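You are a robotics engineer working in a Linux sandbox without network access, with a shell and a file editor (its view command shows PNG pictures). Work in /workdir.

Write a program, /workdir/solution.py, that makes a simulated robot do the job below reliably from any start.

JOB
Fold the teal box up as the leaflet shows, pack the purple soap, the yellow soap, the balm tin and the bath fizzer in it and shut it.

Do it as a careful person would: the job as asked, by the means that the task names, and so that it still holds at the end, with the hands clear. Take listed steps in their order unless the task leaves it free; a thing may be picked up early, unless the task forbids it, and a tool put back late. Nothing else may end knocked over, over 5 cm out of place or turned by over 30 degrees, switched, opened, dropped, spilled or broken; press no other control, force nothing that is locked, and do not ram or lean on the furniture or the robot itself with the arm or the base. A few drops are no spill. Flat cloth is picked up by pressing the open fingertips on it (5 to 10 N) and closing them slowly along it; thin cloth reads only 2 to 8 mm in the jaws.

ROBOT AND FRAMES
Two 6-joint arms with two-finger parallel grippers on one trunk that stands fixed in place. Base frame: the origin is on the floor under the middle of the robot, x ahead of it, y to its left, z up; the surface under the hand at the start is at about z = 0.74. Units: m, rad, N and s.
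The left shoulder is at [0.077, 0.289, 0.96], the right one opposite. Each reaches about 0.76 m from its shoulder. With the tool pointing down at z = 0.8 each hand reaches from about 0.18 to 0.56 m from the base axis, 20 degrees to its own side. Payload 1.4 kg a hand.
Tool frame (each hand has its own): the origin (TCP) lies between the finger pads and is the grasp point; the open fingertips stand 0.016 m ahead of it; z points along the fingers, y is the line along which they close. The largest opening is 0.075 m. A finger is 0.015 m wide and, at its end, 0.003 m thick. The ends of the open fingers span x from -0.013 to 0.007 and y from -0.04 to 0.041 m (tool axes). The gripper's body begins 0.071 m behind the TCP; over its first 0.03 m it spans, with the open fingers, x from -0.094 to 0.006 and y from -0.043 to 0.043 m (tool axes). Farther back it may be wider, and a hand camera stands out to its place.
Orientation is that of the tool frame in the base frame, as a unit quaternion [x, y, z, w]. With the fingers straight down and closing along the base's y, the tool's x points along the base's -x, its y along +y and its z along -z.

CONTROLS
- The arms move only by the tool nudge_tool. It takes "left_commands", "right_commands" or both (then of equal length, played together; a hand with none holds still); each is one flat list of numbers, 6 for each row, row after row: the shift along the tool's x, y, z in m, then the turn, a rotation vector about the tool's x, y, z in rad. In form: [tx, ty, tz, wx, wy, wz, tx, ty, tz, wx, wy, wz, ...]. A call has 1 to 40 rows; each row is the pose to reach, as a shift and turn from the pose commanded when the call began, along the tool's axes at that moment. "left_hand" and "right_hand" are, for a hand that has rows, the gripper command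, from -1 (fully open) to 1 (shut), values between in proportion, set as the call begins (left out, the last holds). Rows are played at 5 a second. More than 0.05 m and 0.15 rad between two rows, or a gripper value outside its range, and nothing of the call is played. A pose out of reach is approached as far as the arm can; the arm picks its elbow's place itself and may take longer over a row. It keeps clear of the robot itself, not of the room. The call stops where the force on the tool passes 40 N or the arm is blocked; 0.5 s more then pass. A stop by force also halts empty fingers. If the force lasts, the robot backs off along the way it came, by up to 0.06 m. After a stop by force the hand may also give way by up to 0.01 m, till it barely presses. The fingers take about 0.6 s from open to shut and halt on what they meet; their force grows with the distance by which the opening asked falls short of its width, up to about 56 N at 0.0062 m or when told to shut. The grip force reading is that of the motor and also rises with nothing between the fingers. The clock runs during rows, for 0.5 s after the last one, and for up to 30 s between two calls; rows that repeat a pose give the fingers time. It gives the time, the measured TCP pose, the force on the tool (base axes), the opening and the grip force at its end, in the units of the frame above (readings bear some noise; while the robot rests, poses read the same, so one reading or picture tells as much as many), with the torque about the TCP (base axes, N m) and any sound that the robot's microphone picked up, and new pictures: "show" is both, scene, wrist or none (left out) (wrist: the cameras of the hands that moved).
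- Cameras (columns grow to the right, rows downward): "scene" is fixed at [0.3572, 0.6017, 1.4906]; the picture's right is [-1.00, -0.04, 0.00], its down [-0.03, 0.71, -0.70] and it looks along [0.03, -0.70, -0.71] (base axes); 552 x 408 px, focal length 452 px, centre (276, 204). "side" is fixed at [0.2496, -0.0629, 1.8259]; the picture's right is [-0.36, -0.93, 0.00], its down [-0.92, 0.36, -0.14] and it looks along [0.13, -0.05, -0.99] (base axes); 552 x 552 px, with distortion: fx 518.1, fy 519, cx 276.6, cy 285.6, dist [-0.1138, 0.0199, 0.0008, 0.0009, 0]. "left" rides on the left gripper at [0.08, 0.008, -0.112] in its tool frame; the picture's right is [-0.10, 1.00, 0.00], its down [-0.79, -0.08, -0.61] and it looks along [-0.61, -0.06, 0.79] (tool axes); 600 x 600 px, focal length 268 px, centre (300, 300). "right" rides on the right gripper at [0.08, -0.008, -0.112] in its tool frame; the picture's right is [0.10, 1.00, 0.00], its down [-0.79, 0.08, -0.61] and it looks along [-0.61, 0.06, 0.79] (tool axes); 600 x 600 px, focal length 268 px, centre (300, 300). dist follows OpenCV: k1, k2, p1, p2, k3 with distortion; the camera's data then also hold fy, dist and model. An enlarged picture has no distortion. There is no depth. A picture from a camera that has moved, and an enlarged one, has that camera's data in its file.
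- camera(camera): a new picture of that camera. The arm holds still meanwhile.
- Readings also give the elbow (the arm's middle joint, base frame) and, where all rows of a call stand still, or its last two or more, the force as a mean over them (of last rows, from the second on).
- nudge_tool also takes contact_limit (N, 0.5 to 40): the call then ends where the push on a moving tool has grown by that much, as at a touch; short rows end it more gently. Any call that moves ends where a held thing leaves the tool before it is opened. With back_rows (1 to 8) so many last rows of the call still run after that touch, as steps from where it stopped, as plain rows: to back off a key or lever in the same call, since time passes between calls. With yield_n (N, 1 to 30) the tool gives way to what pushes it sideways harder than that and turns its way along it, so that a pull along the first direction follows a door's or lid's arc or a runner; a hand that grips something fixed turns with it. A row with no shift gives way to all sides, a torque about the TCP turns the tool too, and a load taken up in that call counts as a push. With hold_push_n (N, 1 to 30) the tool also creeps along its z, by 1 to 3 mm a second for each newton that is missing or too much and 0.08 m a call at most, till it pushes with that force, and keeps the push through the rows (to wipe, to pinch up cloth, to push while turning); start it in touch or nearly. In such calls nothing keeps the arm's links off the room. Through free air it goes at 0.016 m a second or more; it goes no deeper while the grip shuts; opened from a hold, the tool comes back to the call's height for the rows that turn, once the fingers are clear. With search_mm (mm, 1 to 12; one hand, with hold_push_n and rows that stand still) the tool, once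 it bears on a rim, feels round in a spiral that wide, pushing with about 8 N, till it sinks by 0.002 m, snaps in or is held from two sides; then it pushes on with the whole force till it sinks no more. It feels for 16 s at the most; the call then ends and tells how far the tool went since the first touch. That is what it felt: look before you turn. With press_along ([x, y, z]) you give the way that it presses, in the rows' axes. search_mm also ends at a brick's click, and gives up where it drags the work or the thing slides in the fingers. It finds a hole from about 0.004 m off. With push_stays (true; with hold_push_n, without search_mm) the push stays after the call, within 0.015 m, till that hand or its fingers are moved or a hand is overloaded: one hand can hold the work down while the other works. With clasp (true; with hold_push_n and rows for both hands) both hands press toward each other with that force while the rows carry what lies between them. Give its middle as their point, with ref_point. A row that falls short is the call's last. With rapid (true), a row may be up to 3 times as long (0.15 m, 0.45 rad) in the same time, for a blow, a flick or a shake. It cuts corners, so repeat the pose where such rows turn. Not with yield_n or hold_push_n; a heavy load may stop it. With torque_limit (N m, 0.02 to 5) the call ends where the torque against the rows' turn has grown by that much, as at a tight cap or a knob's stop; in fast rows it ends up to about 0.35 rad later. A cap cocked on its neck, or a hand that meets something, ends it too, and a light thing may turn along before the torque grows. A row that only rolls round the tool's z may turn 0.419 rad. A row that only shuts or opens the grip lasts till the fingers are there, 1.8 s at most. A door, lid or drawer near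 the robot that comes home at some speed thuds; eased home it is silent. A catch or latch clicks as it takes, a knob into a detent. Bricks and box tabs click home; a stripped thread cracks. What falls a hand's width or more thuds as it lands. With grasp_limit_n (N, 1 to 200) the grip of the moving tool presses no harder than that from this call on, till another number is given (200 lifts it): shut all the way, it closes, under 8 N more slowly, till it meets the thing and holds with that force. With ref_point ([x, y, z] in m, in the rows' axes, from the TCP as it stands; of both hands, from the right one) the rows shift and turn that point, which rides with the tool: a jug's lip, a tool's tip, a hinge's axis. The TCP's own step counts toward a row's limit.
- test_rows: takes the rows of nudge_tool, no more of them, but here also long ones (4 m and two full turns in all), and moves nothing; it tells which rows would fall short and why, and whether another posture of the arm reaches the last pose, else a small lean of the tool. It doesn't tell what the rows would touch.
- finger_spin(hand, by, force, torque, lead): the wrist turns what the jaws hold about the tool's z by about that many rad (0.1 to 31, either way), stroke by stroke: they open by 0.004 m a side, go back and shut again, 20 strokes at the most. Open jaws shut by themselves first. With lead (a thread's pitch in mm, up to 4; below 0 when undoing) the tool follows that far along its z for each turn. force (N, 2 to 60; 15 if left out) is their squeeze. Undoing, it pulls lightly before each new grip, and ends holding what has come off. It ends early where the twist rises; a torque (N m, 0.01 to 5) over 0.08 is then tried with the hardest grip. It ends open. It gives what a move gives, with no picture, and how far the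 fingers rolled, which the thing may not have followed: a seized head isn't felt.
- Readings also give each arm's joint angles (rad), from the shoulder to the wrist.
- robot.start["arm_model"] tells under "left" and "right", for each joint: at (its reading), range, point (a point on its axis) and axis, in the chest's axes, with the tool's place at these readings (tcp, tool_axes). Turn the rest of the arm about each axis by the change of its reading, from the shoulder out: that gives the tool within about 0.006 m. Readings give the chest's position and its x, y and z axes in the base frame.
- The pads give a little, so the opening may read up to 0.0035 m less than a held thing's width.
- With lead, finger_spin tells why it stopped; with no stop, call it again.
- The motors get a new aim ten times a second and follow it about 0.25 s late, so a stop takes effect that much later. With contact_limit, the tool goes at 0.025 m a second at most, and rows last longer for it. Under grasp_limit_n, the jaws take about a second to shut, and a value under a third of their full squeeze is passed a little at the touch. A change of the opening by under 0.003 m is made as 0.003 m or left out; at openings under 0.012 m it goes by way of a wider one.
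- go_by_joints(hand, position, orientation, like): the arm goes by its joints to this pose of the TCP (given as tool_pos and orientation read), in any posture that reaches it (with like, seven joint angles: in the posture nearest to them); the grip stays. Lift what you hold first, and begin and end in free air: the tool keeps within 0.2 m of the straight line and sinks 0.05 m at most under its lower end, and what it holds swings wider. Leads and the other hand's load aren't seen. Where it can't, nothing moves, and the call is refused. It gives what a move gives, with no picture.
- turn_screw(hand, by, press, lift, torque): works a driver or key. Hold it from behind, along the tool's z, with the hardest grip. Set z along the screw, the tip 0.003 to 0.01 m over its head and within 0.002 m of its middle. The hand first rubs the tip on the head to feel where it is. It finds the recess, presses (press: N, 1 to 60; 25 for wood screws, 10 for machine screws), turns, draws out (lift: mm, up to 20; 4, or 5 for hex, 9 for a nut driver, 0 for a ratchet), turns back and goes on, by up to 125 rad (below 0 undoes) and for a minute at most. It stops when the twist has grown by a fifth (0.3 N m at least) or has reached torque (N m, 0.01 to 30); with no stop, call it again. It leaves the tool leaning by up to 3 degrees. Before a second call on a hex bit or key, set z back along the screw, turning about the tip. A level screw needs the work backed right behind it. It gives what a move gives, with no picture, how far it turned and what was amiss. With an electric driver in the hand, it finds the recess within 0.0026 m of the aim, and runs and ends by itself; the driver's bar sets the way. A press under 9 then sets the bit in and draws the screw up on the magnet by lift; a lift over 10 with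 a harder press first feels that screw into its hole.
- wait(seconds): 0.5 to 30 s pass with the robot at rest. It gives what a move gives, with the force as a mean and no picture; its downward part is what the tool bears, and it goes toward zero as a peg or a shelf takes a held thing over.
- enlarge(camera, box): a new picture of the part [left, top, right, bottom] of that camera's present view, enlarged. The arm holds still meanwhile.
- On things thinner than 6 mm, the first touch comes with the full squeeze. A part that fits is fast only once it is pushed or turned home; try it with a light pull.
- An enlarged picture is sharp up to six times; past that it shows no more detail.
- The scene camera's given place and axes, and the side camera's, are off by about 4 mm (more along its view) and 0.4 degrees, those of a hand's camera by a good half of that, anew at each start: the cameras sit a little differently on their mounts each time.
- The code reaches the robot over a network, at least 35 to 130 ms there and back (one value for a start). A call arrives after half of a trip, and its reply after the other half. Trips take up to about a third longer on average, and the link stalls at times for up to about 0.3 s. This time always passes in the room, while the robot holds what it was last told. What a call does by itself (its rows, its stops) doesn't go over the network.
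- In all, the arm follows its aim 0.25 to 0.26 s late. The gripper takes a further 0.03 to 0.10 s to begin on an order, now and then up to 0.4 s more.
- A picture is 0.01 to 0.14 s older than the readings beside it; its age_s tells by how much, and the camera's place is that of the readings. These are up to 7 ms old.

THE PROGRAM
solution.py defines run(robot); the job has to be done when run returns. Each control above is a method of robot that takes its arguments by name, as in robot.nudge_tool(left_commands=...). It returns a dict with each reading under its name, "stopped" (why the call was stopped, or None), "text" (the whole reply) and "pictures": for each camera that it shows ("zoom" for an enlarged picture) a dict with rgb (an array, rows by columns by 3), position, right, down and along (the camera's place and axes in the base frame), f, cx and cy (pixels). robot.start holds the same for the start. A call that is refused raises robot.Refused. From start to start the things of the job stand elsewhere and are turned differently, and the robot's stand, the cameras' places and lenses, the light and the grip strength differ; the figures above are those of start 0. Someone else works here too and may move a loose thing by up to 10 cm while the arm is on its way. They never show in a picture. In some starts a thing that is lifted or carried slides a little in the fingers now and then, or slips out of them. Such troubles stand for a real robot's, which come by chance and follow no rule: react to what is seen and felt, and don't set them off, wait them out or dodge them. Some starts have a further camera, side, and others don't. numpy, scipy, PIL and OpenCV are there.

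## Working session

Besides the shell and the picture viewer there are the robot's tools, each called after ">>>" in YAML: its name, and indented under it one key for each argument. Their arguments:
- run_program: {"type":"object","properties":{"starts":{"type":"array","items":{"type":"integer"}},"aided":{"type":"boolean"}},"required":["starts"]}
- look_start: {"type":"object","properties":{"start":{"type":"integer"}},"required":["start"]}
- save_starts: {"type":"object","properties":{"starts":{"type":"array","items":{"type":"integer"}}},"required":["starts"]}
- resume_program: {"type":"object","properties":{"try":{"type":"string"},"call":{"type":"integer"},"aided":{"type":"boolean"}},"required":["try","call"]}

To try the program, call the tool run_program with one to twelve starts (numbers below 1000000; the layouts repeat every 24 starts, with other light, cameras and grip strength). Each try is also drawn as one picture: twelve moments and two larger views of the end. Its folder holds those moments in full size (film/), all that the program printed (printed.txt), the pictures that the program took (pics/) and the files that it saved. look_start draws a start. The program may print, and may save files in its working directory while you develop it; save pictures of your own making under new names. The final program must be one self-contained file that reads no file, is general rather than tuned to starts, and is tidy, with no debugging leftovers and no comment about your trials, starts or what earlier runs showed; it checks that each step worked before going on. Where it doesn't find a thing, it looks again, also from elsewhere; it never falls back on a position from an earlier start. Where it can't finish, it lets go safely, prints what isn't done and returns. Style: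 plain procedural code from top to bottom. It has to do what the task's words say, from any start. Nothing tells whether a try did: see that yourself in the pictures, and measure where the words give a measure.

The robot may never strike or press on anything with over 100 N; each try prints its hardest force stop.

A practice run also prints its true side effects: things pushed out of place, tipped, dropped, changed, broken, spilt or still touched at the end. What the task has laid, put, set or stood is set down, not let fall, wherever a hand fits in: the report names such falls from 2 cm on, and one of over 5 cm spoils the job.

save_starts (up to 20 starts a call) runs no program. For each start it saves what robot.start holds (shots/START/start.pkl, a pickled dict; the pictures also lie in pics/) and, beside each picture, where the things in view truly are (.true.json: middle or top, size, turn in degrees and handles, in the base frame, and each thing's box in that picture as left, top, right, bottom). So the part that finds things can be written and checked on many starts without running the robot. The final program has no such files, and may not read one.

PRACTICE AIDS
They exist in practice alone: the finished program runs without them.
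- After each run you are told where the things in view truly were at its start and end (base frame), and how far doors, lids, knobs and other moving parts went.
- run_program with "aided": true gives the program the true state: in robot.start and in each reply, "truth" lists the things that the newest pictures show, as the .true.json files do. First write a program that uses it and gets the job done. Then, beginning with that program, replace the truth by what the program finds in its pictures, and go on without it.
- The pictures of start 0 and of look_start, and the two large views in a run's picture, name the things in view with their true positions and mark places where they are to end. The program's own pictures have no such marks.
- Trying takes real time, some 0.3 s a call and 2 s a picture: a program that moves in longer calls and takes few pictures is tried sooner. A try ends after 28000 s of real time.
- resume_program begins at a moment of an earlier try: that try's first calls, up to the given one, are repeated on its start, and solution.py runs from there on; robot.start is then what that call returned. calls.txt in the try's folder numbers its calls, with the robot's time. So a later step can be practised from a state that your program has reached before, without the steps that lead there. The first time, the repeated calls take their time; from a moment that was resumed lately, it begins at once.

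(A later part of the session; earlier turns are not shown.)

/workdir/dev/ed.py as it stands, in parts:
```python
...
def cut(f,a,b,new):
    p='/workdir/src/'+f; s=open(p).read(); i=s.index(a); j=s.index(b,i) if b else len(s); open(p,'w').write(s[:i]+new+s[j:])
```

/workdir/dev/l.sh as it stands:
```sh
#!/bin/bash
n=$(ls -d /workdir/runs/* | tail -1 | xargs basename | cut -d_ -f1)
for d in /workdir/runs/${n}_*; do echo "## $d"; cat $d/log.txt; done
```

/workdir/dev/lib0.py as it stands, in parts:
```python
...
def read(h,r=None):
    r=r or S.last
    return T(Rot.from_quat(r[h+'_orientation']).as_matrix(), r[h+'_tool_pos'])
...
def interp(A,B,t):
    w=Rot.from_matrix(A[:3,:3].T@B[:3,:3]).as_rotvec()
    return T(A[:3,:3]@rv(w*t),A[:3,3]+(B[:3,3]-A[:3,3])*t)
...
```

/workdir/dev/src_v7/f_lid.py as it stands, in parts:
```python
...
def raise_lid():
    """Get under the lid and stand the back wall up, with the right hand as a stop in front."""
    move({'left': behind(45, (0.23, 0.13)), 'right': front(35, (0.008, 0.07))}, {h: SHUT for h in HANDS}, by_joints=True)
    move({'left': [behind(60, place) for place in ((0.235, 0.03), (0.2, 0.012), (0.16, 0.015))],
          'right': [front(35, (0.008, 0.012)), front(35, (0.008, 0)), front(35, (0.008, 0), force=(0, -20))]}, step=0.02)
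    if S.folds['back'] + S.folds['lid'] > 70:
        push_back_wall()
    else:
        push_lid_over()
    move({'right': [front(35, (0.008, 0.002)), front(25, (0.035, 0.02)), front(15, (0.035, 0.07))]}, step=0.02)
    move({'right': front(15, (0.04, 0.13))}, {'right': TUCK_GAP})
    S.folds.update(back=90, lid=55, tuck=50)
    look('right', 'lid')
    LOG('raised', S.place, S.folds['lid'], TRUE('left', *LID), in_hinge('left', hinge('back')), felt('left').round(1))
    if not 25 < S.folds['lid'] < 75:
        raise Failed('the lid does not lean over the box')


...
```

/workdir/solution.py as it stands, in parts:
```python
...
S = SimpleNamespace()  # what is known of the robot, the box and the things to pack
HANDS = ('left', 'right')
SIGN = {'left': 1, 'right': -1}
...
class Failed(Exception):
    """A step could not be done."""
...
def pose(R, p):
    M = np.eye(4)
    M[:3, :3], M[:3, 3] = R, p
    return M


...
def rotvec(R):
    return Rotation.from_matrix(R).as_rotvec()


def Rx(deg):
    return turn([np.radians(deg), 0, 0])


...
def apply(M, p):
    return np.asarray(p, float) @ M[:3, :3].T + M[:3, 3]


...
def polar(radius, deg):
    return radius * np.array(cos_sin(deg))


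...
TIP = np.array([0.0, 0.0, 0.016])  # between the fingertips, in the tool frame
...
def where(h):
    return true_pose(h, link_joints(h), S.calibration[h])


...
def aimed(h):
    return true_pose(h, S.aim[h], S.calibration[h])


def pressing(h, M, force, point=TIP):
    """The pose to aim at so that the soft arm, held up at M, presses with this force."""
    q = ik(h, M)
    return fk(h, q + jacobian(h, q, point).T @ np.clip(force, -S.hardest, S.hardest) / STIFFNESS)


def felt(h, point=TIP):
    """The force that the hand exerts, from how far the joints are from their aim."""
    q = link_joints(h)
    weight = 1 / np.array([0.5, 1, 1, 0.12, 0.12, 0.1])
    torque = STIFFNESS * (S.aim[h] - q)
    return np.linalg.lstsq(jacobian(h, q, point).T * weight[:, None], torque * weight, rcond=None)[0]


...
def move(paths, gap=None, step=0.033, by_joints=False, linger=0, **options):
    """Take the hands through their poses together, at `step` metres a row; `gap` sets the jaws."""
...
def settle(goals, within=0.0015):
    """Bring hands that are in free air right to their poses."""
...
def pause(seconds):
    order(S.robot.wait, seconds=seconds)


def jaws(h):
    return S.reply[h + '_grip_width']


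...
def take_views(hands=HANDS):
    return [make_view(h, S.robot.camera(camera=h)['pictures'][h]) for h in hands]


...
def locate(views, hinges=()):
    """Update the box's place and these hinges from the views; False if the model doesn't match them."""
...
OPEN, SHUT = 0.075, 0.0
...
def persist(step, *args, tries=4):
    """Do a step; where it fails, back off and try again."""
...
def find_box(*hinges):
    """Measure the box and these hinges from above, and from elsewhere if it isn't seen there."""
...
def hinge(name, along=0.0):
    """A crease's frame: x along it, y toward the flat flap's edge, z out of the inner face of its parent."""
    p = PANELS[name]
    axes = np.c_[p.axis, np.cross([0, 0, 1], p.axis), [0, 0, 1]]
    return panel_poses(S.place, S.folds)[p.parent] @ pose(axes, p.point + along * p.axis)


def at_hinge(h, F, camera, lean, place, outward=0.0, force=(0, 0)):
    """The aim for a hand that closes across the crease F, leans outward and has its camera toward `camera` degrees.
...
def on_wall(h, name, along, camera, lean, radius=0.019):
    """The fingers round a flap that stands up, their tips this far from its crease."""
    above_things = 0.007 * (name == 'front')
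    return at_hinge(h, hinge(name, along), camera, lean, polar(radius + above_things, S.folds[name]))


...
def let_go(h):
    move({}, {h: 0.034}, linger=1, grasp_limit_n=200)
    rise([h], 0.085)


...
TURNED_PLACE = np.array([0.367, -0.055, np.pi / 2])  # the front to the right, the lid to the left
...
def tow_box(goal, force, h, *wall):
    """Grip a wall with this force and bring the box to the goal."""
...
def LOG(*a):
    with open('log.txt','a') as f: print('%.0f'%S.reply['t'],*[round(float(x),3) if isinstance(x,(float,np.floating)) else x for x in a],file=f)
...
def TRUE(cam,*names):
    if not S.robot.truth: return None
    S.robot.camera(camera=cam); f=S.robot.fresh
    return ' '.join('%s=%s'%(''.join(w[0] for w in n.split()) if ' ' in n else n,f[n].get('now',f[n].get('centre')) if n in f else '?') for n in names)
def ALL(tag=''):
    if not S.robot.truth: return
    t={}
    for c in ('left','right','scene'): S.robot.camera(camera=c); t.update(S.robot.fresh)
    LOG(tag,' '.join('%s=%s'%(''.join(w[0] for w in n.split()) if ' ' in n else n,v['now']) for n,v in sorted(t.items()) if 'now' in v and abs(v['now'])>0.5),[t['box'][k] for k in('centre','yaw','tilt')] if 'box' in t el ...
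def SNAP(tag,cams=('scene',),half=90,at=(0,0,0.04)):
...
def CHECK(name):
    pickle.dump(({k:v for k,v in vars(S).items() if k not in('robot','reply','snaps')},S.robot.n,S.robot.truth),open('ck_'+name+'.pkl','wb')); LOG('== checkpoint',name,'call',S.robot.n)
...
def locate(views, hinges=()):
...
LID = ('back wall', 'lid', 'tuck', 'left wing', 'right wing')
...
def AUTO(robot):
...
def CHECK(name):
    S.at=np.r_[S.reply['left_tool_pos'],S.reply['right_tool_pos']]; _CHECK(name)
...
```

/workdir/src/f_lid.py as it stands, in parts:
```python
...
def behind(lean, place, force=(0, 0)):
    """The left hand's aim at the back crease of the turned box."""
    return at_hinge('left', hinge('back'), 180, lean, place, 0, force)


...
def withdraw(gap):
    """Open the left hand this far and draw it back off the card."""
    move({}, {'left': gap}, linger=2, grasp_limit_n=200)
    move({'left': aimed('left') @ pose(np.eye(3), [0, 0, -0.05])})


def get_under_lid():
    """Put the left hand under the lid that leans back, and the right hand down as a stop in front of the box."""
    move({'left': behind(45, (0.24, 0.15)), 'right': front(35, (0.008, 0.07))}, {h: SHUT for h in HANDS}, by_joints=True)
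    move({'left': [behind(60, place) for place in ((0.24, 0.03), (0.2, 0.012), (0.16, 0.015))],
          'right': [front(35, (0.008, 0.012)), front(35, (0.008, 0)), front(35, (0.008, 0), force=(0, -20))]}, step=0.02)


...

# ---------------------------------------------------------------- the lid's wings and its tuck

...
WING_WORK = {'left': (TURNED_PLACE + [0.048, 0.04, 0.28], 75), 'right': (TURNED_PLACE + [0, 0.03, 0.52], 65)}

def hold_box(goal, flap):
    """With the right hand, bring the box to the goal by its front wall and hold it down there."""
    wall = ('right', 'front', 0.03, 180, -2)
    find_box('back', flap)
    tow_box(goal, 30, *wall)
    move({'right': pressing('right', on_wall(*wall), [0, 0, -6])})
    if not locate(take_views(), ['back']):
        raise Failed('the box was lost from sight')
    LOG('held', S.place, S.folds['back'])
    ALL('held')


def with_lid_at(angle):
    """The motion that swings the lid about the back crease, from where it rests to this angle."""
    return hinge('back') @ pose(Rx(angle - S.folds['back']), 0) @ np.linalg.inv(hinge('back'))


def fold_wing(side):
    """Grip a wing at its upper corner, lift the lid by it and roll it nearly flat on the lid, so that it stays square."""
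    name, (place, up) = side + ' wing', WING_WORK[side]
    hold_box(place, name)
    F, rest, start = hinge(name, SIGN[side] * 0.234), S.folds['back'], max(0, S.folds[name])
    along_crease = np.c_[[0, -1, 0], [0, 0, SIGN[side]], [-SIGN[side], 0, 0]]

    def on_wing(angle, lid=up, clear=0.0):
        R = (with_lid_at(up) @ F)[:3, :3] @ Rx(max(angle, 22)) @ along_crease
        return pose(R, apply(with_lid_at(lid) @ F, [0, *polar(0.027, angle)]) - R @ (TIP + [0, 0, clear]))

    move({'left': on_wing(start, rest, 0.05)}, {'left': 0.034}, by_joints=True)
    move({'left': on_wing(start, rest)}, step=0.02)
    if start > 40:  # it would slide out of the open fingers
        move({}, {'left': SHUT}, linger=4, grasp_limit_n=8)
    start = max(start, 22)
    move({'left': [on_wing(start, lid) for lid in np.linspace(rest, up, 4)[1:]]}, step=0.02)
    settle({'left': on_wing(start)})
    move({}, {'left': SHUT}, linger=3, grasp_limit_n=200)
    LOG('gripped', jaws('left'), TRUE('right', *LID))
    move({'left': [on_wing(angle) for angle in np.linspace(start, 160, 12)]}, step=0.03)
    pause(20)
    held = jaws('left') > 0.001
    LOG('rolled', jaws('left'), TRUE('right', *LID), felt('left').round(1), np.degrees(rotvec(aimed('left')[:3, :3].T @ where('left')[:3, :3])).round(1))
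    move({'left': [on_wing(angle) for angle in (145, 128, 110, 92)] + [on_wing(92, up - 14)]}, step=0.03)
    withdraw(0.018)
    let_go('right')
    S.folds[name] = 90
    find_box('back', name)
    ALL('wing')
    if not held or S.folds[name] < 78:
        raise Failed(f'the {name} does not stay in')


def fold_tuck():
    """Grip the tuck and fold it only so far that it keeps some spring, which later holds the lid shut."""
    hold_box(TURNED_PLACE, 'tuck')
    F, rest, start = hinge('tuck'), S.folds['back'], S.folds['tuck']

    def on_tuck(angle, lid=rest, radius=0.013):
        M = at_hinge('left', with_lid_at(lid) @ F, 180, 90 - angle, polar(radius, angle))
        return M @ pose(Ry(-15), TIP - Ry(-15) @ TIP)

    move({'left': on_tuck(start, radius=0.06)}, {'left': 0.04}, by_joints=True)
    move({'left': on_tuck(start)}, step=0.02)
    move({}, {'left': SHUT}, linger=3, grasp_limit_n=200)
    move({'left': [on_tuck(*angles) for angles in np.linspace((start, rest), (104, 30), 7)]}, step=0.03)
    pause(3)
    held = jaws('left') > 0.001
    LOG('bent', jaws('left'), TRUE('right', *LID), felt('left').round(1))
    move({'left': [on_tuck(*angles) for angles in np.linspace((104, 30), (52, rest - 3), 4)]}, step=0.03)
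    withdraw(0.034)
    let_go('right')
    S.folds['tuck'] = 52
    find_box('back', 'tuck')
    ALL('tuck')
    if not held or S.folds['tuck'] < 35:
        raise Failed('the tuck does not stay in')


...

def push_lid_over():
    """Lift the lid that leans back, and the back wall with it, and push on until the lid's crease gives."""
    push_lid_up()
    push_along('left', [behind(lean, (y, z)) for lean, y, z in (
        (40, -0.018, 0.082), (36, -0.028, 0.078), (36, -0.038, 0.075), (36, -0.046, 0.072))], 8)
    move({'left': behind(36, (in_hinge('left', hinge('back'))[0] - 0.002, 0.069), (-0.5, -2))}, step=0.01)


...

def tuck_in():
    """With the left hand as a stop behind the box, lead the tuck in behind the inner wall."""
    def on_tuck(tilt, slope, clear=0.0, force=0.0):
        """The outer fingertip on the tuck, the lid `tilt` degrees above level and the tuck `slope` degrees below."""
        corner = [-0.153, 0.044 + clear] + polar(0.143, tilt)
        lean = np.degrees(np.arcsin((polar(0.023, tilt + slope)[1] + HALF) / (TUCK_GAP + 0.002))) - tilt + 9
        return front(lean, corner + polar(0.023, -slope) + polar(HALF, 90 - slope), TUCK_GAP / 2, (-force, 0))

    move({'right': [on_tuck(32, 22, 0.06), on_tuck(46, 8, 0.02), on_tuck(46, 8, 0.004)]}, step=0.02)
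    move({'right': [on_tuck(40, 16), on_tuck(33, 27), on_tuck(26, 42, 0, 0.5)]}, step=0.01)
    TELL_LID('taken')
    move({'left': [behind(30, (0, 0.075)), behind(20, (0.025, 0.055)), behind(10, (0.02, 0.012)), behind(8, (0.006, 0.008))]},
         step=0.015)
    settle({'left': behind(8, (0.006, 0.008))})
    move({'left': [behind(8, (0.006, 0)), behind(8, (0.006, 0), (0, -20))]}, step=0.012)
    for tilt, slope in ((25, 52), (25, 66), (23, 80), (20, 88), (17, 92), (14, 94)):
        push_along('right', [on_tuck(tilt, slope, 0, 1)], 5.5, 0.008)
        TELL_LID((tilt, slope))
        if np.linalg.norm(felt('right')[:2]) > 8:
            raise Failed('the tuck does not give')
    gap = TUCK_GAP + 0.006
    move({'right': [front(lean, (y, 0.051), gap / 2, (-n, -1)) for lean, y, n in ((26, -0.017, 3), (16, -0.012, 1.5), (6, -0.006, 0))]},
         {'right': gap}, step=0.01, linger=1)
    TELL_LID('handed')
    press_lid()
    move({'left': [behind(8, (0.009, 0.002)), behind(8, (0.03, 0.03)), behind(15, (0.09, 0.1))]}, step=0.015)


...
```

```bash
cd /workdir && python3 - <<'EOF'
exec(open('dev/ed.py').read())
v7=open('dev/src_v7/f_lid.py').read()
cut('f_lid.py','def get_under_lid','# ---------------------------------------------------------------- the lid\'s wings','''def hold_box(goal, flap):
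    """With the right hand, bring the box to the goal by its front wall and hold it down there."""
    wall = ('right', 'front', 0.03, 180, -2)
    find_box('back', flap)
    tow_box(goal, 30, *wall)
    move({'right': pressing('right', on_wall(*wall), [0, 0, -6])})
    if not locate(take_views(), ['back']):
        raise Failed('the box was lost from sight')
    LOG('held', S.place, S.folds['back'])
    ALL('held')


def fold_back():
    """Stand the back wall up, with the lid lying on the lower of the open fingers. It springs back about half way."""
    def lifting(angle, radius=0.19):
        return at_hinge('left', hinge('back'), 180, np.interp(angle, [5, 55, 100], [55, 32, 14]), polar(radius, angle), 0.018)

    hold_box(TURNED_PLACE, 'tuck')
    below = S.folds['back'] - 4
    move({'left': lifting(below + 1, 0.25)}, {'left': 0.036}, by_joints=True)
    move({'left': [lifting(angle) for angle in np.linspace(below, 102, 7)]}, step=0.02)
    pause(3)
    ALL('up')
    move({'left': [lifting(angle) for angle in (85, 70, 55, 40)]}, step=0.025)
    withdraw(0.036)
    let_go('right')
    S.folds.update(back=44, lid=0)
    find_box('back')
    ALL('stood')
    if S.folds['back'] < 33:
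        raise Failed('the back wall does not stay up')


''')
cut('f_lid.py','def hold_box(goal, flap):\n    """With the right hand, bring the box to the goal by its front wall and hold it down there."""\n    wall = (\'right\', \'front\', 0.03, 180, -2)\n    find_box(\'back\', flap)\n    tow_box(goal, 30, *wall)\n    move({\'right\': pressing(\'right\', on_wall(*wall), [0, 0, -6])})\n    if not locate(take_views(), [\'back\']):\n        raise Failed(\'the box was lost from sight\')\n    LOG(\'held\', S.place, S.folds[\'back\'])\n    ALL(\'held\')\n\n\ndef with_lid_at','def with_lid_at','')
cut('f_lid.py','def fold_wing','def fold_tuck','''def fold_wing(side):
    """Grip a wing at its upper corner, lift the lid by it and roll it nearly flat on the lid, so that it stays square."""
    name, (place, up) = side + ' wing', WING_WORK[side]
    hold_box(place, name)
    F, rest, start = hinge(name, SIGN[side] * 0.233), S.folds['back'], max(0, S.folds[name])
    along_crease = np.c_[[0, -1, 0], [0, 0, SIGN[side]], [-SIGN[side], 0, 0]]

    def on_wing(angle, lid=up, radius=0.027, depth=0.0):
        R = (with_lid_at(up) @ F)[:3, :3] @ Rx(max(angle, 22)) @ along_crease
        return pose(R, apply(with_lid_at(lid) @ F, [-SIGN[side] * depth, *polar(radius, angle)]) - R @ TIP)

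    move({'left': on_wing(start, rest + 12, 0.02, -0.05)}, {'left': 0.034}, by_joints=True)
    move({'left': [on_wing(start, rest, 0.018, depth) for depth in (-0.04, 0.01)]}, step=0.02)
    SNAP('in', ('left',))
    if start > 40:  # it would slide out of the open fingers
        move({}, {'left': SHUT}, linger=4, grasp_limit_n=8)
    start = max(start, 22)
    move({'left': [on_wing(start, lid, 0.02, 0.01) for lid in np.linspace(rest, up, 4)[1:]]}, step=0.02)
    move({'left': on_wing(start)}, {'left': 0.012}, step=0.008)
    settle({'left': on_wing(start)})
    move({}, {'left': SHUT}, linger=3, grasp_limit_n=200)
    LOG('gripped', jaws('left'), TRUE('right', *LID))
    SNAP('grip', ('left',))
    if jaws('left') < 0.001:
        raise Failed(f'the {name} is not between the fingers')
    move({'left': [on_wing(angle) for angle in np.linspace(start, 160, 12)]}, step=0.03)
    pause(20)
    LOG('rolled', jaws('left'), TRUE('right', *LID), felt('left').round(1), np.degrees(rotvec(aimed('left')[:3, :3].T @ where('left')[:3, :3])).round(1))
    SNAP('far', ('left',))
    move({'left': [on_wing(angle) for angle in (145, 128, 110, 92)] + [on_wing(92, up - 14)]}, step=0.03)
    withdraw(0.018)
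    let_go('right')
    S.folds[name] = 90
    find_box('back', name)
    ALL('wing')
    if S.folds[name] < 78:
        raise Failed(f'the {name} does not stay in')


''')
i=v7.index('def push_lid_over'); j=v7.index('def tuck_in')
cut('f_lid.py','def push_lid_over','def tuck_in',v7[i:j].replace("behind(45, (0.23, 0.13))","behind(45, (0.24, 0.15))").replace('(0.235, 0.03)','(0.24, 0.03)'))
EOF
dev/m.sh <<'EOF'
def main(robot):
    AUTO(robot)
    for step in (lift_edge, crease_back):
        persist(step, tries=2)
    CHECK('creased')
    persist(fold_back, tries=1)
    CHECK('back')
    for side in HANDS:
        persist(fold_wing, side, tries=1)
        CHECK(side)
    persist(fold_tuck, tries=1)
    CHECK('flaps')
    persist(shut_box, tries=1)
EOF
grep -c "def hold_box" solution.py
```

```text
1
```

>>> resume_program:
  try: "163_start146"
  call: 390
  aided: true

```text
start 146: the program ran to its end; ended at 926 s after 264 calls; force stops 0; side effects: none; picture: runs/172_start146/film.png
truly, at the start (base frame, m): teal box middle [0.337, 0.037, 0.741], turned -92.0 degrees; purple soap middle [0.291, 0.367, 0.751], turned -171.0 degrees; teal box inside top [0.339, 0.037, 0.743], turned -92.0 degrees; yellow soap middle [0.244, -0.247, 0.751], turned -47.0 degrees; balm tin middle [0.493, 0.247, 0.75], turned -131.0 degrees; bath fizzer middle [0.365, -0.213, 0.752], turned -140.0 degrees; teal box left side middle [0.34, 0.15, 0.741], turned to 0.0 degrees (shut 90.0, open 0.0); teal box left front ear middle [0.24, 0.153, 0.741], turned to -0.0 degrees (shut 90.0, open 0.0); teal box left back ear middle [0.438, 0.147, 0.741], turned to 0.0 degrees (shut 90.0, open 0.0); teal box right front ear middle [0.234, -0.073, 0.741],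 turned to -0.0 degrees (shut 90.0, open 0.0); teal box right side middle [0.334, -0.076, 0.741], turned to 0.0 degrees (shut 90.0, open 0.0); teal box front wall middle [0.239, 0.04, 0.741], turned to -0.0 degrees (shut 90.0, open 0.0); teal box back wall middle [0.435, 0.034, 0.741], turned to -0.0 degrees (shut 90.0, open 0.0); teal box wall top middle [0.214, 0.041, 0.741], turned to -0.0 degrees (shut 90.0, open 0.0); teal box left lid wing middle [0.534, 0.135, 0.741], turned to 0.0 degrees (shut 90.0, open 0.0); teal box inner wall middle [0.19, 0.041, 0.741], turned to 0.0 degrees (shut 90.0, open 0.0)
truly, at the end (base frame, m): teal box middle [0.364, -0.073, 0.741], turned 0.0 degrees; purple soap middle [0.404, -0.034, 0.754], turned -180.0 degrees; teal box inside top [0.364, -0.072, 0.743], turned 0.0 degrees; yellow soap middle [0.322, -0.089, 0.754], turned 0.0 degrees; balm tin middle [0.325, -0.035, 0.753], turned -124.0 degrees; bath fizzer middle [0.398, -0.092, 0.755], turned -154.0 degrees; teal box wall top middle [0.365, -0.147, 0.785], turned to 84.0 degrees (shut 90.0, open 0.0); teal box lid middle [0.364, -0.066, 0.783], turned to 93.6 degrees (shut 90.0, open 0.0); teal box lid flap middle [0.365, -0.139, 0.765], turned to 85.9 degrees (shut 90.0, open 0.0); teal box left lid wing middle [0.278, -0.069, 0.767], turned to 91.5 degrees (shut 90.0, open 0.0); teal box inner wall middle [0.365, -0.143, 0.764], turned to 95.0 degrees (shut 90.0, open 0.0); teal box front wall middle [0.365, -0.15, 0.763], turned to 89.3 degrees (shut 90.0, open 0.0); teal box left side middle [0.273, -0.074, 0.763], turned to 89.2 degrees (shut 90.0, open 0.0); teal box left back ear middle [0.297, 0.0, 0.763], turned to 89.3 degrees (shut 90.0, open 0.0);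 teal box back wall middle [0.364, 0.004, 0.763], turned to 87.1 degrees (shut 90.0, open 0.0); teal box right lid wing middle [0.451, -0.068, 0.767], turned to 92.5 degrees (shut 90.0, open 0.0)
truly, parts that move: teal box left side turns from 90 (shut) to 0 (open) degrees: 0 at the start, 0 to 89.2 on the way, 89.2 at the end; teal box left front ear turns from 90 (shut) to 0 (open) degrees: -0 at the start, -0 to 90 on the way, 89.5 at the end; teal box left back ear turns from 90 (shut) to 0 (open) degrees: 0 at the start, 0 to 90.3 on the way, 89.3 at the end; teal box right front ear turns from 90 (shut) to 0 (open) degrees: -0 at the start, -0 to 90 on the way, 90 at the end; teal box right side turns from 90 (shut) to 0 (open) degrees: 0 at the start, 0 to 89.2 on the way, 89.2 at the end; teal box front wall turns from 90 (shut) to 0 (open) degrees: -0 at the start, -0 to 90.6 on the way, 89.3 at the end; teal box back wall turns from 90 (shut) to 0 (open) degrees: -0 at the start, -0 to 90.7 on the way, 87.1 at the end; teal box wall top turns from 90 (shut) to 0 (open) degrees: -0 at the start, -0 to 91.1 on the way, 84 at the end
```

```bash
cd /workdir && cat > dev/ll.sh <<'EOF'
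#!/bin/bash
/workdir/dev/l.sh | grep -v '## from' | sed -E 's/ (fw|iw|wt|[lr][fb]e|[lr]s)=[-0-9.]+//g' | cut -c1-220
EOF
chmod +x dev/ll.sh; dev/ll.sh
```

```text
## /workdir/runs/172_start146
589 found [ 0.3685 -0.0601  1.5977] {'tuck': -1}
599 squeezed tuck 0.066 13.0 [ 0.0372 -0.0032]
601 rolled 0.059 9.8 tuck=44.3
605 creased tuck=18.8
607 found [ 0.3682 -0.0664  1.6028] {'tuck': 18}
608 found [ 0.3679 -0.0667  1.6021] {'tuck': 19, 'back': 0}
616 under [0.1984 0.0084] [0.2 0.4 1.3]
618 gripped 0.002
622 lifted 0.002 bw=47.7 lid=11.0 tuck=3.5 lw=? rw=? [-0.4  3.1  7.3]
636 found [ 0.3687 -0.0635  1.6036] {'back': 20}
636 back bw=17.3 lid=4.0 tuck=17.4 [[0.368, -0.065, 0.741], 2.0, 0]
636 == checkpoint creased call 430
637 found [ 0.3685 -0.0633  1.6031] {'back': 20, 'tuck': 20}
644 gripped 0.009
648 held [ 0.3675 -0.0595  1.5829] 20.091
648 held bw=17.5 tuck=17.4 [[0.366, -0.061, 0.741], 1.0, 0]
659 up lid=14.9 tuck=17.4 [[0.366, -0.061, 0.741], 1.0, 0]
669 found [ 0.3679 -0.0601  1.5829] {'back': 44}
669 stood bw=40.9 lid=4.4 tuck=17.4 [[0.367, -0.061, 0.741], 1.0, 0]
669 == checkpoint back call 462
670 found [ 0.368  -0.0603  1.5825] {'back': 44, 'left wing': -3}
677 gripped 0.009
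681 held [ 0.4152 -0.0201  1.8783] 43.769
681 held bw=40.0 tuck=17.4 [[0.413, -0.022, 0.741], 17.0, 0]
695 gripped 0.002 bw=? lid=5.9 tuck=17.4 lw=22.3 rw=?
723 rolled 0.002 bw=? lid=7.9 tuck=-19.5 lw=153.5 rw=? [-0.1 -0.3  1.3] [0.1 0.2 4.1]
735 found [ 0.4151 -0.019   1.8678] {'back': 40, 'left wing': 108}
735 wing bw=38.4 lw=91.5 lid=3.9 tuck=-2.8 [[0.413, -0.02, 0.741], 17.0, 0]
735 == checkpoint left call 502
736 found [ 0.416  -0.0189  1.8638] {'back': 39, 'right wing': 4}
744 gripped 0.009
748 held [ 0.3673 -0.0281  2.0871] 38.545
748 held bw=38.2 tuck=-2.8 [[0.367, -0.029, 0.741], 30.0, 0]
758 gripped 0.002 bw=? lid=4.1 tuck=-2.7 lw=? rw=21.0
786 rolled 0.002 bw=? lid=7.7 tuck=-19.9 lw=? rw=156.4 [ 0.4 -0.1 -0.2] [-0.1 -0.3 -2. ]
798 found [ 0.369  -0.0282  2.0821] {'back': 40, 'right wing': 86}
798 wing bw=39.6 lw=91.5 lid=4.1 rw=92.5 tuck=-2.9 [[0.367, -0.029, 0.741], 29.0, 0]
798 == checkpoint right call 542
800 found [ 0.37   -0.0291  2.0833] {'back': 41, 'tuck': 5}
807 gripped 0.009
812 held [ 0.3645 -0.0591  1.5788] 42.032
812 held bw=39.1 tuck=-2.9 [[0.364, -0.06, 0.741], 1.0, 0]
826 bent 0.002 bw=? lid=4.3 tuck=103.1 lw=91.5 rw=92.5 [-0.1  0.1  1.3]
835 found [ 0.3674 -0.0612  1.5713] {'back': 37, 'tuck': 58}
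835 tuck bw=34.6 lw=91.5 lid=3.9 rw=92.5 tuck=52.7 [[0.365, -0.06, 0.741], 0.0, 0]
835 == checkpoint flaps call 574
836 state [35766, 36793, 21386, 16699, 9040, 11836]
838 found [ 0.367  -0.0625  1.5706] {'back': 29, 'lid': 11}
838 lid bw=34.6 lw=91.5 lid=3.9 rw=92.5 tuck=52.7 [[0.365, -0.06, 0.741], 0.0, 0]
840 found [ 0.3669 -0.0629  1.5699] {'back': 28, 'lid': 11}
858 raised [ 0.366  -0.0712  1.5756] 56.139 bw=90.6 lid=55.4 tuck=52.7 lw=91.5 rw=92.5 [-0.0376  0.0694] [ 0.3 -0.8 -2.4]
865 taken bw=90.5 lid=62.3 tuck=61.4 [-0.0057  0.0949] [ 0.1  1.3 -1.6]
871 (25, 52) bw=88.0 lid=67.2 tuck=71.0 [-0.0087  0.0856] [-0.1  1.8 -1. ]
872 (25, 66) bw=87.9 lid=66.9 tuck=82.7 [-0.0127  0.0827] [-0.2  2.6 -0.4]
873 (23, 80) bw=87.9 lid=67.3 tuck=95.8 [-0.0176  0.0793] [ 0.1  3.7 -0.8]
874 (20, 88) bw=87.9 lid=70.3 tuck=100.7 [-0.0193  0.0711] [ 0.5  4.3 -1. ]
876 (17, 92) bw=87.9 lid=73.4 tuck=102.5 [-0.0187  0.0638] [ 0.6  4.5 -0.6]
877 (14, 94) bw=87.9 lid=75.7 tuck=102.8 [-0.0179  0.0579] [ 0.4  4.9 -1.5]
882 handed bw=87.9 lid=83.8 tuck=92.3 [-0.0127  0.0533] [ 0.1 -0.5 -1.8]
887 down bw=87.1 lid=93.5 tuck=86.0 [0.0142 0.0333] [-0.5 -0.6 -0.9]
902 state [-7615, -2185, -2891, -1867, 26377, 29100]
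904 found [ 0.3653 -0.0732  1.573 ] {'lid': 90}
904 lid bw=87.1 lw=91.5 lid=93.6 rw=92.5 tuck=86.0 [[0.364, -0.073, 0.741], 0.0, 0]
912 down bw=87.1 lid=93.6 tuck=85.9 [0.0182 0.0328] [0.1 0.3 0.4]
924 state [-7322, -1877, -2976, -827, 26674, 29316]
926 found [ 0.3654 -0.0735  1.5714] {'lid': 90}
926 lid bw=87.1 lw=91.5 lid=93.6 rw=92.5 tuck=85.9 [[0.364, -0.073, 0.741], 0.0, 0]
```

```bash
cd /workdir && sed -i "/SNAP('in'\|SNAP('grip'\|SNAP('far'/d" src/f_lid.py && dev/full.sh && cat dev/g.sh
```

```text
#!/bin/bash
/workdir/dev/l.sh | grep '!!\|DONE\|##\|Failed\|Error' | grep -v "heard: click\|!!LOOK True\|  raise" | cut -c1-${1:-170}
```

>>> run_program:
  starts: [179,180,181,182,183,184,185,186,187,188,189,190]
  aided: true

```text
start 179: the program ran to its end; ended at 923 s after 659 calls; force stops 0; side effects: gift box front is still touched; gift box inner is still touched; picture: runs/173_start179/film.png
truly, at the start (base frame, m): teal box middle [0.41, 0.029, 0.741], turned -126.0 degrees; purple soap middle [0.366, 0.385, 0.751], turned -16.0 degrees; teal box inside top [0.411, 0.028, 0.743], turned -126.0 degrees; yellow soap middle [0.262, -0.207, 0.751], turned 79.0 degrees; balm tin middle [0.326, 0.269, 0.75], turned -158.0 degrees; bath fizzer middle [0.43, -0.182, 0.752], turned -51.0 degrees; teal box right side middle [0.343, -0.062, 0.741], turned to 0.0 degrees (shut 90.0, open 0.0); teal box right back ear middle [0.422, -0.12, 0.741], turned to 0.0 degrees (shut 90.0, open 0.0); teal box right front ear middle [0.262, -0.003, 0.741], turned to -0.0 degrees (shut 90.0, open 0.0); teal box inner wall middle [0.291, 0.116, 0.741], turned to 0.0 degrees (shut 90.0, open 0.0); teal box wall top middle [0.31, 0.102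, 0.741], turned to -0.0 degrees (shut 90.0, open 0.0); teal box front wall middle [0.331, 0.087, 0.741], turned to -0.0 degrees (shut 90.0, open 0.0); teal box back wall middle [0.489, -0.029, 0.741], turned to -0.0 degrees (shut 90.0, open 0.0); teal box left front ear middle [0.396, 0.179, 0.741], turned to -0.0 degrees (shut 90.0, open 0.0); teal box right lid wing middle [0.506, -0.169, 0.741], turned to 0.0 degrees (shut 90.0, open 0.0); teal box lid middle [0.564, -0.084, 0.741], turned to 0.0 degrees (shut 90.0, open 0.0)
truly, at the end (base frame, m): teal box middle [0.367, -0.029, 0.741], turned 30.0 degrees; purple soap middle [0.312, -0.017, 0.754], turned 29.0 degrees; teal box inside top [0.366, -0.027, 0.743], turned 30.0 degrees; yellow soap middle [0.341, -0.064, 0.754], turned 29.0 degrees; balm tin middle [0.378, 0.025, 0.753], turned -113.0 degrees; bath fizzer middle [0.41, -0.024, 0.755], turned -83.0 degrees; teal box wall top middle [0.404, -0.091, 0.785], turned to 83.7 degrees (shut 90.0, open 0.0); teal box inner wall middle [0.402, -0.089, 0.764], turned to 96.9 degrees (shut 90.0, open 0.0); teal box front wall middle [0.406, -0.095, 0.763], turned to 90.6 degrees (shut 90.0, open 0.0); teal box left front ear middle [0.348, -0.125, 0.763], turned to 90.0 degrees (shut 90.0, open 0.0); teal box right lid wing middle [0.368, 0.151, 0.831], turned to 74.3 degrees (shut 90.0, open 0.0); teal box left side middle [0.288, -0.075, 0.763], turned to 89.1 degrees (shut 90.0, open 0.0); teal box right front ear middle [0.46, -0.059, 0.763], turned to 90.0 degrees (shut 90.0, open 0.0); teal box lid middle [0.285, 0.112, 0.817], turned to 0.2 degrees (shut 90.0, open 0.0); teal box right side middle [0.446, 0.018, 0.763], turned to 89.1 degrees (shut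 90.0, open 0.0); teal box lid flap middle [0.251, 0.17, 0.875], turned to -2.8 degrees (shut 90.0, open 0.0)
truly, parts that move: teal box right side turns from 90 (shut) to 0 (open) degrees: 0 at the start, 0 to 136.1 on the way, 89.1 at the end; teal box right back ear turns from 90 (shut) to 0 (open) degrees: 0 at the start, -3.5 to 147.7 on the way, 85.2 at the end; teal box right front ear turns from 90 (shut) to 0 (open) degrees: -0 at the start, -3.5 to 150.2 on the way, 90 at the end; teal box inner wall turns from 90 (shut) to 0 (open) degrees: 0 at the start, 0 to 109 on the way, 96.9 at the end; teal box wall top turns from 90 (shut) to 0 (open) degrees: -0 at the start, -0 to 97.5 on the way, 83.7 at the end; teal box front wall turns from 90 (shut) to 0 (open) degrees: -0 at the start, -0 to 90.6 on the way, 90.6 at the end; teal box back wall turns from 90 (shut) to 0 (open) degrees: -0 at the start, -1 to 49.6 on the way, 41 at the end; teal box left front ear turns from 90 (shut) to 0 (open) degrees: -0 at the start, -3.2 to 141.2 on the way, 90 at the end

start 180: the program ran to its end; ended at 1034 s after 785 calls; force stops 1, the hardest at 40 N; side effects: none; picture: runs/173_start180/film.png
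truly, at the start (base frame, m): teal box middle [0.4, -0.106, 0.741], turned -92.0 degrees; purple soap middle [0.371, 0.138, 0.751], turned -145.0 degrees; teal box inside top [0.401, -0.106, 0.743], turned -92.0 degrees; yellow soap middle [0.506, -0.304, 0.751], turned 7.0 degrees; balm tin middle [0.455, 0.1, 0.75], turned 163.0 degrees; bath fizzer middle [0.246, -0.308, 0.752], turned 136.0 degrees; teal box right front ear middle [0.296, -0.215, 0.741], turned to -0.0 degrees (shut 90.0, open 0.0); teal box right side middle [0.396, -0.219, 0.741], turned to 0.0 degrees (shut 90.0, open 0.0); teal box front wall middle [0.301, -0.102, 0.741], turned to -0.0 degrees (shut 90.0, open 0.0); teal box wall top middle [0.277, -0.102, 0.741], turned to -0.0 degrees (shut 90.0, open 0.0); teal box inner wall middle [0.252, -0.101, 0.741], turned to 0.0 degrees (shut 90.0, open 0.0); teal box right back ear middle [0.494, -0.221, 0.741], turned to 0.0 degrees (shut 90.0, open 0.0); teal box back wall middle [0.498, -0.109, 0.741], turned to -0.0 degrees (shut 90.0, open 0.0); teal box left front ear middle [0.303, 0.011, 0.741], turned to -0.0 degrees (shut 90.0, open 0.0); teal box left side middle [0.403, 0.008, 0.741], turned to 0.0 degrees (shut 90.0, open 0.0); teal box right lid wing middle [0.59, -0.215, 0.741], turned to 0.0 degrees (shut 90.0, open 0.0)
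truly, at the end (base frame, m): teal box middle [0.363, -0.073, 0.741], turned 0.0 degrees; purple soap middle [0.325, -0.038, 0.754], turned 177.0 degrees; teal box inside top [0.363, -0.071, 0.743], turned 0.0 degrees; yellow soap middle [0.323, -0.091, 0.754], turned -1.0 degrees; balm tin middle [0.398, -0.037, 0.753], turned -158.0 degrees; bath fizzer middle [0.399, -0.093, 0.755], turned -152.0 degrees; teal box wall top middle [0.363, -0.147, 0.785], turned to 84.8 degrees (shut 90.0, open 0.0); teal box left front ear middle [0.298, -0.146, 0.763], turned to 89.5 degrees (shut 90.0, open 0.0); teal box lid middle [0.363, -0.067, 0.783], turned to 91.8 degrees (shut 90.0, open 0.0); teal box lid flap middle [0.363, -0.139, 0.765], turned to 88.2 degrees (shut 90.0, open 0.0); teal box inner wall middle [0.363, -0.143, 0.764], turned to 94.2 degrees (shut 90.0, open 0.0); teal box left lid wing middle [0.276, -0.069, 0.767], turned to 90.2 degrees (shut 90.0, open 0.0); teal box front wall middle [0.363, -0.15, 0.763], turned to 89.3 degrees (shut 90.0, open 0.0); teal box left side middle [0.271, -0.072, 0.763], turned to 89.1 degrees (shut 90.0, open 0.0); teal box right front ear middle [0.428, -0.147, 0.763], turned to 89.5 degrees (shut 90.0, open 0.0); teal box left back ear middle [0.296, 0.001, 0.763], turned to 89.5 degrees (shut 90.0, open 0.0)
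truly, parts that move: teal box right front ear turns from 90 (shut) to 0 (open) degrees: -0 at the start, -2.1 to 147.1 on the way, 89.5 at the end; teal box right side turns from 90 (shut) to 0 (open) degrees: 0 at the start, 0 to 135.4 on the way, 89.1 at the end; teal box front wall turns from 90 (shut) to 0 (open) degrees: -0 at the start, -0 to 90.6 on the way, 89.3 at the end; teal box wall top turns from 90 (shut) to 0 (open) degrees: -0 at the start, -0 to 97.1 on the way, 84.8 at the end; teal box inner wall turns from 90 (shut) to 0 (open) degrees: 0 at the start, 0 to 108.6 on the way, 94.2 at the end; teal box right back ear turns from 90 (shut) to 0 (open) degrees: 0 at the start, -2.1 to 146.3 on the way, 89.5 at the end; teal box back wall turns from 90 (shut) to 0 (open) degrees: -0 at the start, -1.1 to 90.7 on the way, 89 at the end; teal box left front ear turns from 90 (shut) to 0 (open) degrees: -0 at the start, -2.9 to 144.1 on the way, 89.5 at the end

start 181: the program ran to its end; ended at 1114 s after 829 calls; force stops 0; side effects: gift box front is still touched; gift box inner is still touched; picture: runs/173_start181/film.png
truly, at the start (base frame, m): teal box middle [0.436, -0.09, 0.741], turned -87.0 degrees; purple soap middle [0.436, 0.165, 0.751], turned -26.0 degrees; teal box inside top [0.438, -0.09, 0.743], turned -87.0 degrees; yellow soap middle [0.437, -0.319, 0.751], turned 88.0 degrees; balm tin middle [0.674, 0.156, 0.75], turned 65.0 degrees; bath fizzer middle [0.377, -0.403, 0.752], turned -91.0 degrees; teal box right front ear middle [0.341, -0.208, 0.741], turned to -0.0 degrees (shut 90.0, open 0.0); teal box inner wall middle [0.288, -0.097, 0.741], turned to 0.0 degrees (shut 90.0, open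 0.0); teal box wall top middle [0.313, -0.096, 0.741], turned to -0.0 degrees (shut 90.0, open 0.0); teal box front wall middle [0.338, -0.095, 0.741], turned to -0.0 degrees (shut 90.0, open 0.0); teal box right side middle [0.441, -0.204, 0.741], turned to 0.0 degrees (shut 90.0, open 0.0); teal box left front ear middle [0.33, 0.018, 0.741], turned to -0.0 degrees (shut 90.0, open 0.0); teal box left side middle [0.431, 0.023, 0.741], turned to 0.0 degrees (shut 90.0, open 0.0); teal box right back ear middle [0.539, -0.199, 0.741], turned to 0.0 degrees (shut 90.0, open 0.0); teal box back wall middle [0.534, -0.086, 0.741], turned to -0.0 degrees (shut 90.0, open 0.0); teal box left back ear middle [0.528, 0.027, 0.741], turned to 0.0 degrees (shut 90.0, open 0.0)
truly, at the end (base frame, m): teal box middle [0.414, -0.018, 0.741], turned 16.0 degrees; purple soap middle [0.361, 0.01, 0.754], turned 13.0 degrees; teal box inside top [0.414, -0.017, 0.743], turned 16.0 degrees; yellow soap middle [0.379, -0.044, 0.754], turned -165.0 degrees; balm tin middle [0.44, 0.035, 0.753], turned 96.0 degrees; bath fizzer middle [0.454, -0.026, 0.755], turned -130.0 degrees; teal box wall top middle [0.434, -0.088, 0.785], turned to 83.9 degrees (shut 90.0, open 0.0); teal box inner wall middle [0.434, -0.085, 0.764], turned to 96.7 degrees (shut 90.0, open 0.0); teal box front wall middle [0.435, -0.092, 0.763], turned to 90.6 degrees (shut 90.0, open 0.0); teal box left front ear middle [0.373, -0.106, 0.763], turned to 90.0 degrees (shut 90.0, open 0.0); teal box right front ear middle [0.497, -0.071, 0.763], turned to 90.0 degrees (shut 90.0, open 0.0); teal box left side middle [0.326, -0.044, 0.763], turned to 89.5 degrees (shut 90.0, open 0.0); teal box left lid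 wing middle [0.287, 0.108, 0.829], turned to 89.9 degrees (shut 90.0, open 0.0); teal box lid middle [0.369, 0.14, 0.815], turned to -0.2 degrees (shut 90.0, open 0.0); teal box right side middle [0.502, 0.007, 0.763], turned to 89.5 degrees (shut 90.0, open 0.0); teal box left back ear middle [0.329, 0.035, 0.763], turned to 85.1 degrees (shut 90.0, open 0.0)
truly, parts that move: teal box right front ear turns from 90 (shut) to 0 (open) degrees: -0 at the start, -2.7 to 150 on the way, 90 at the end; teal box inner wall turns from 90 (shut) to 0 (open) degrees: 0 at the start, 0 to 108.7 on the way, 96.7 at the end; teal box wall top turns from 90 (shut) to 0 (open) degrees: -0 at the start, -0 to 98.2 on the way, 83.9 at the end; teal box front wall turns from 90 (shut) to 0 (open) degrees: -0 at the start, -0 to 91.9 on the way, 90.6 at the end; teal box right side turns from 90 (shut) to 0 (open) degrees: 0 at the start, 0 to 135.7 on the way, 89.5 at the end; teal box left front ear turns from 90 (shut) to 0 (open) degrees: -0 at the start, -4.7 to 143.1 on the way, 90 at the end; teal box left side turns from 90 (shut) to 0 (open) degrees: 0 at the start, 0 to 136.6 on the way, 89.5 at the end; teal box right back ear turns from 90 (shut) to 0 (open) degrees: 0 at the start, -2.7 to 148 on the way, 85.5 at the end

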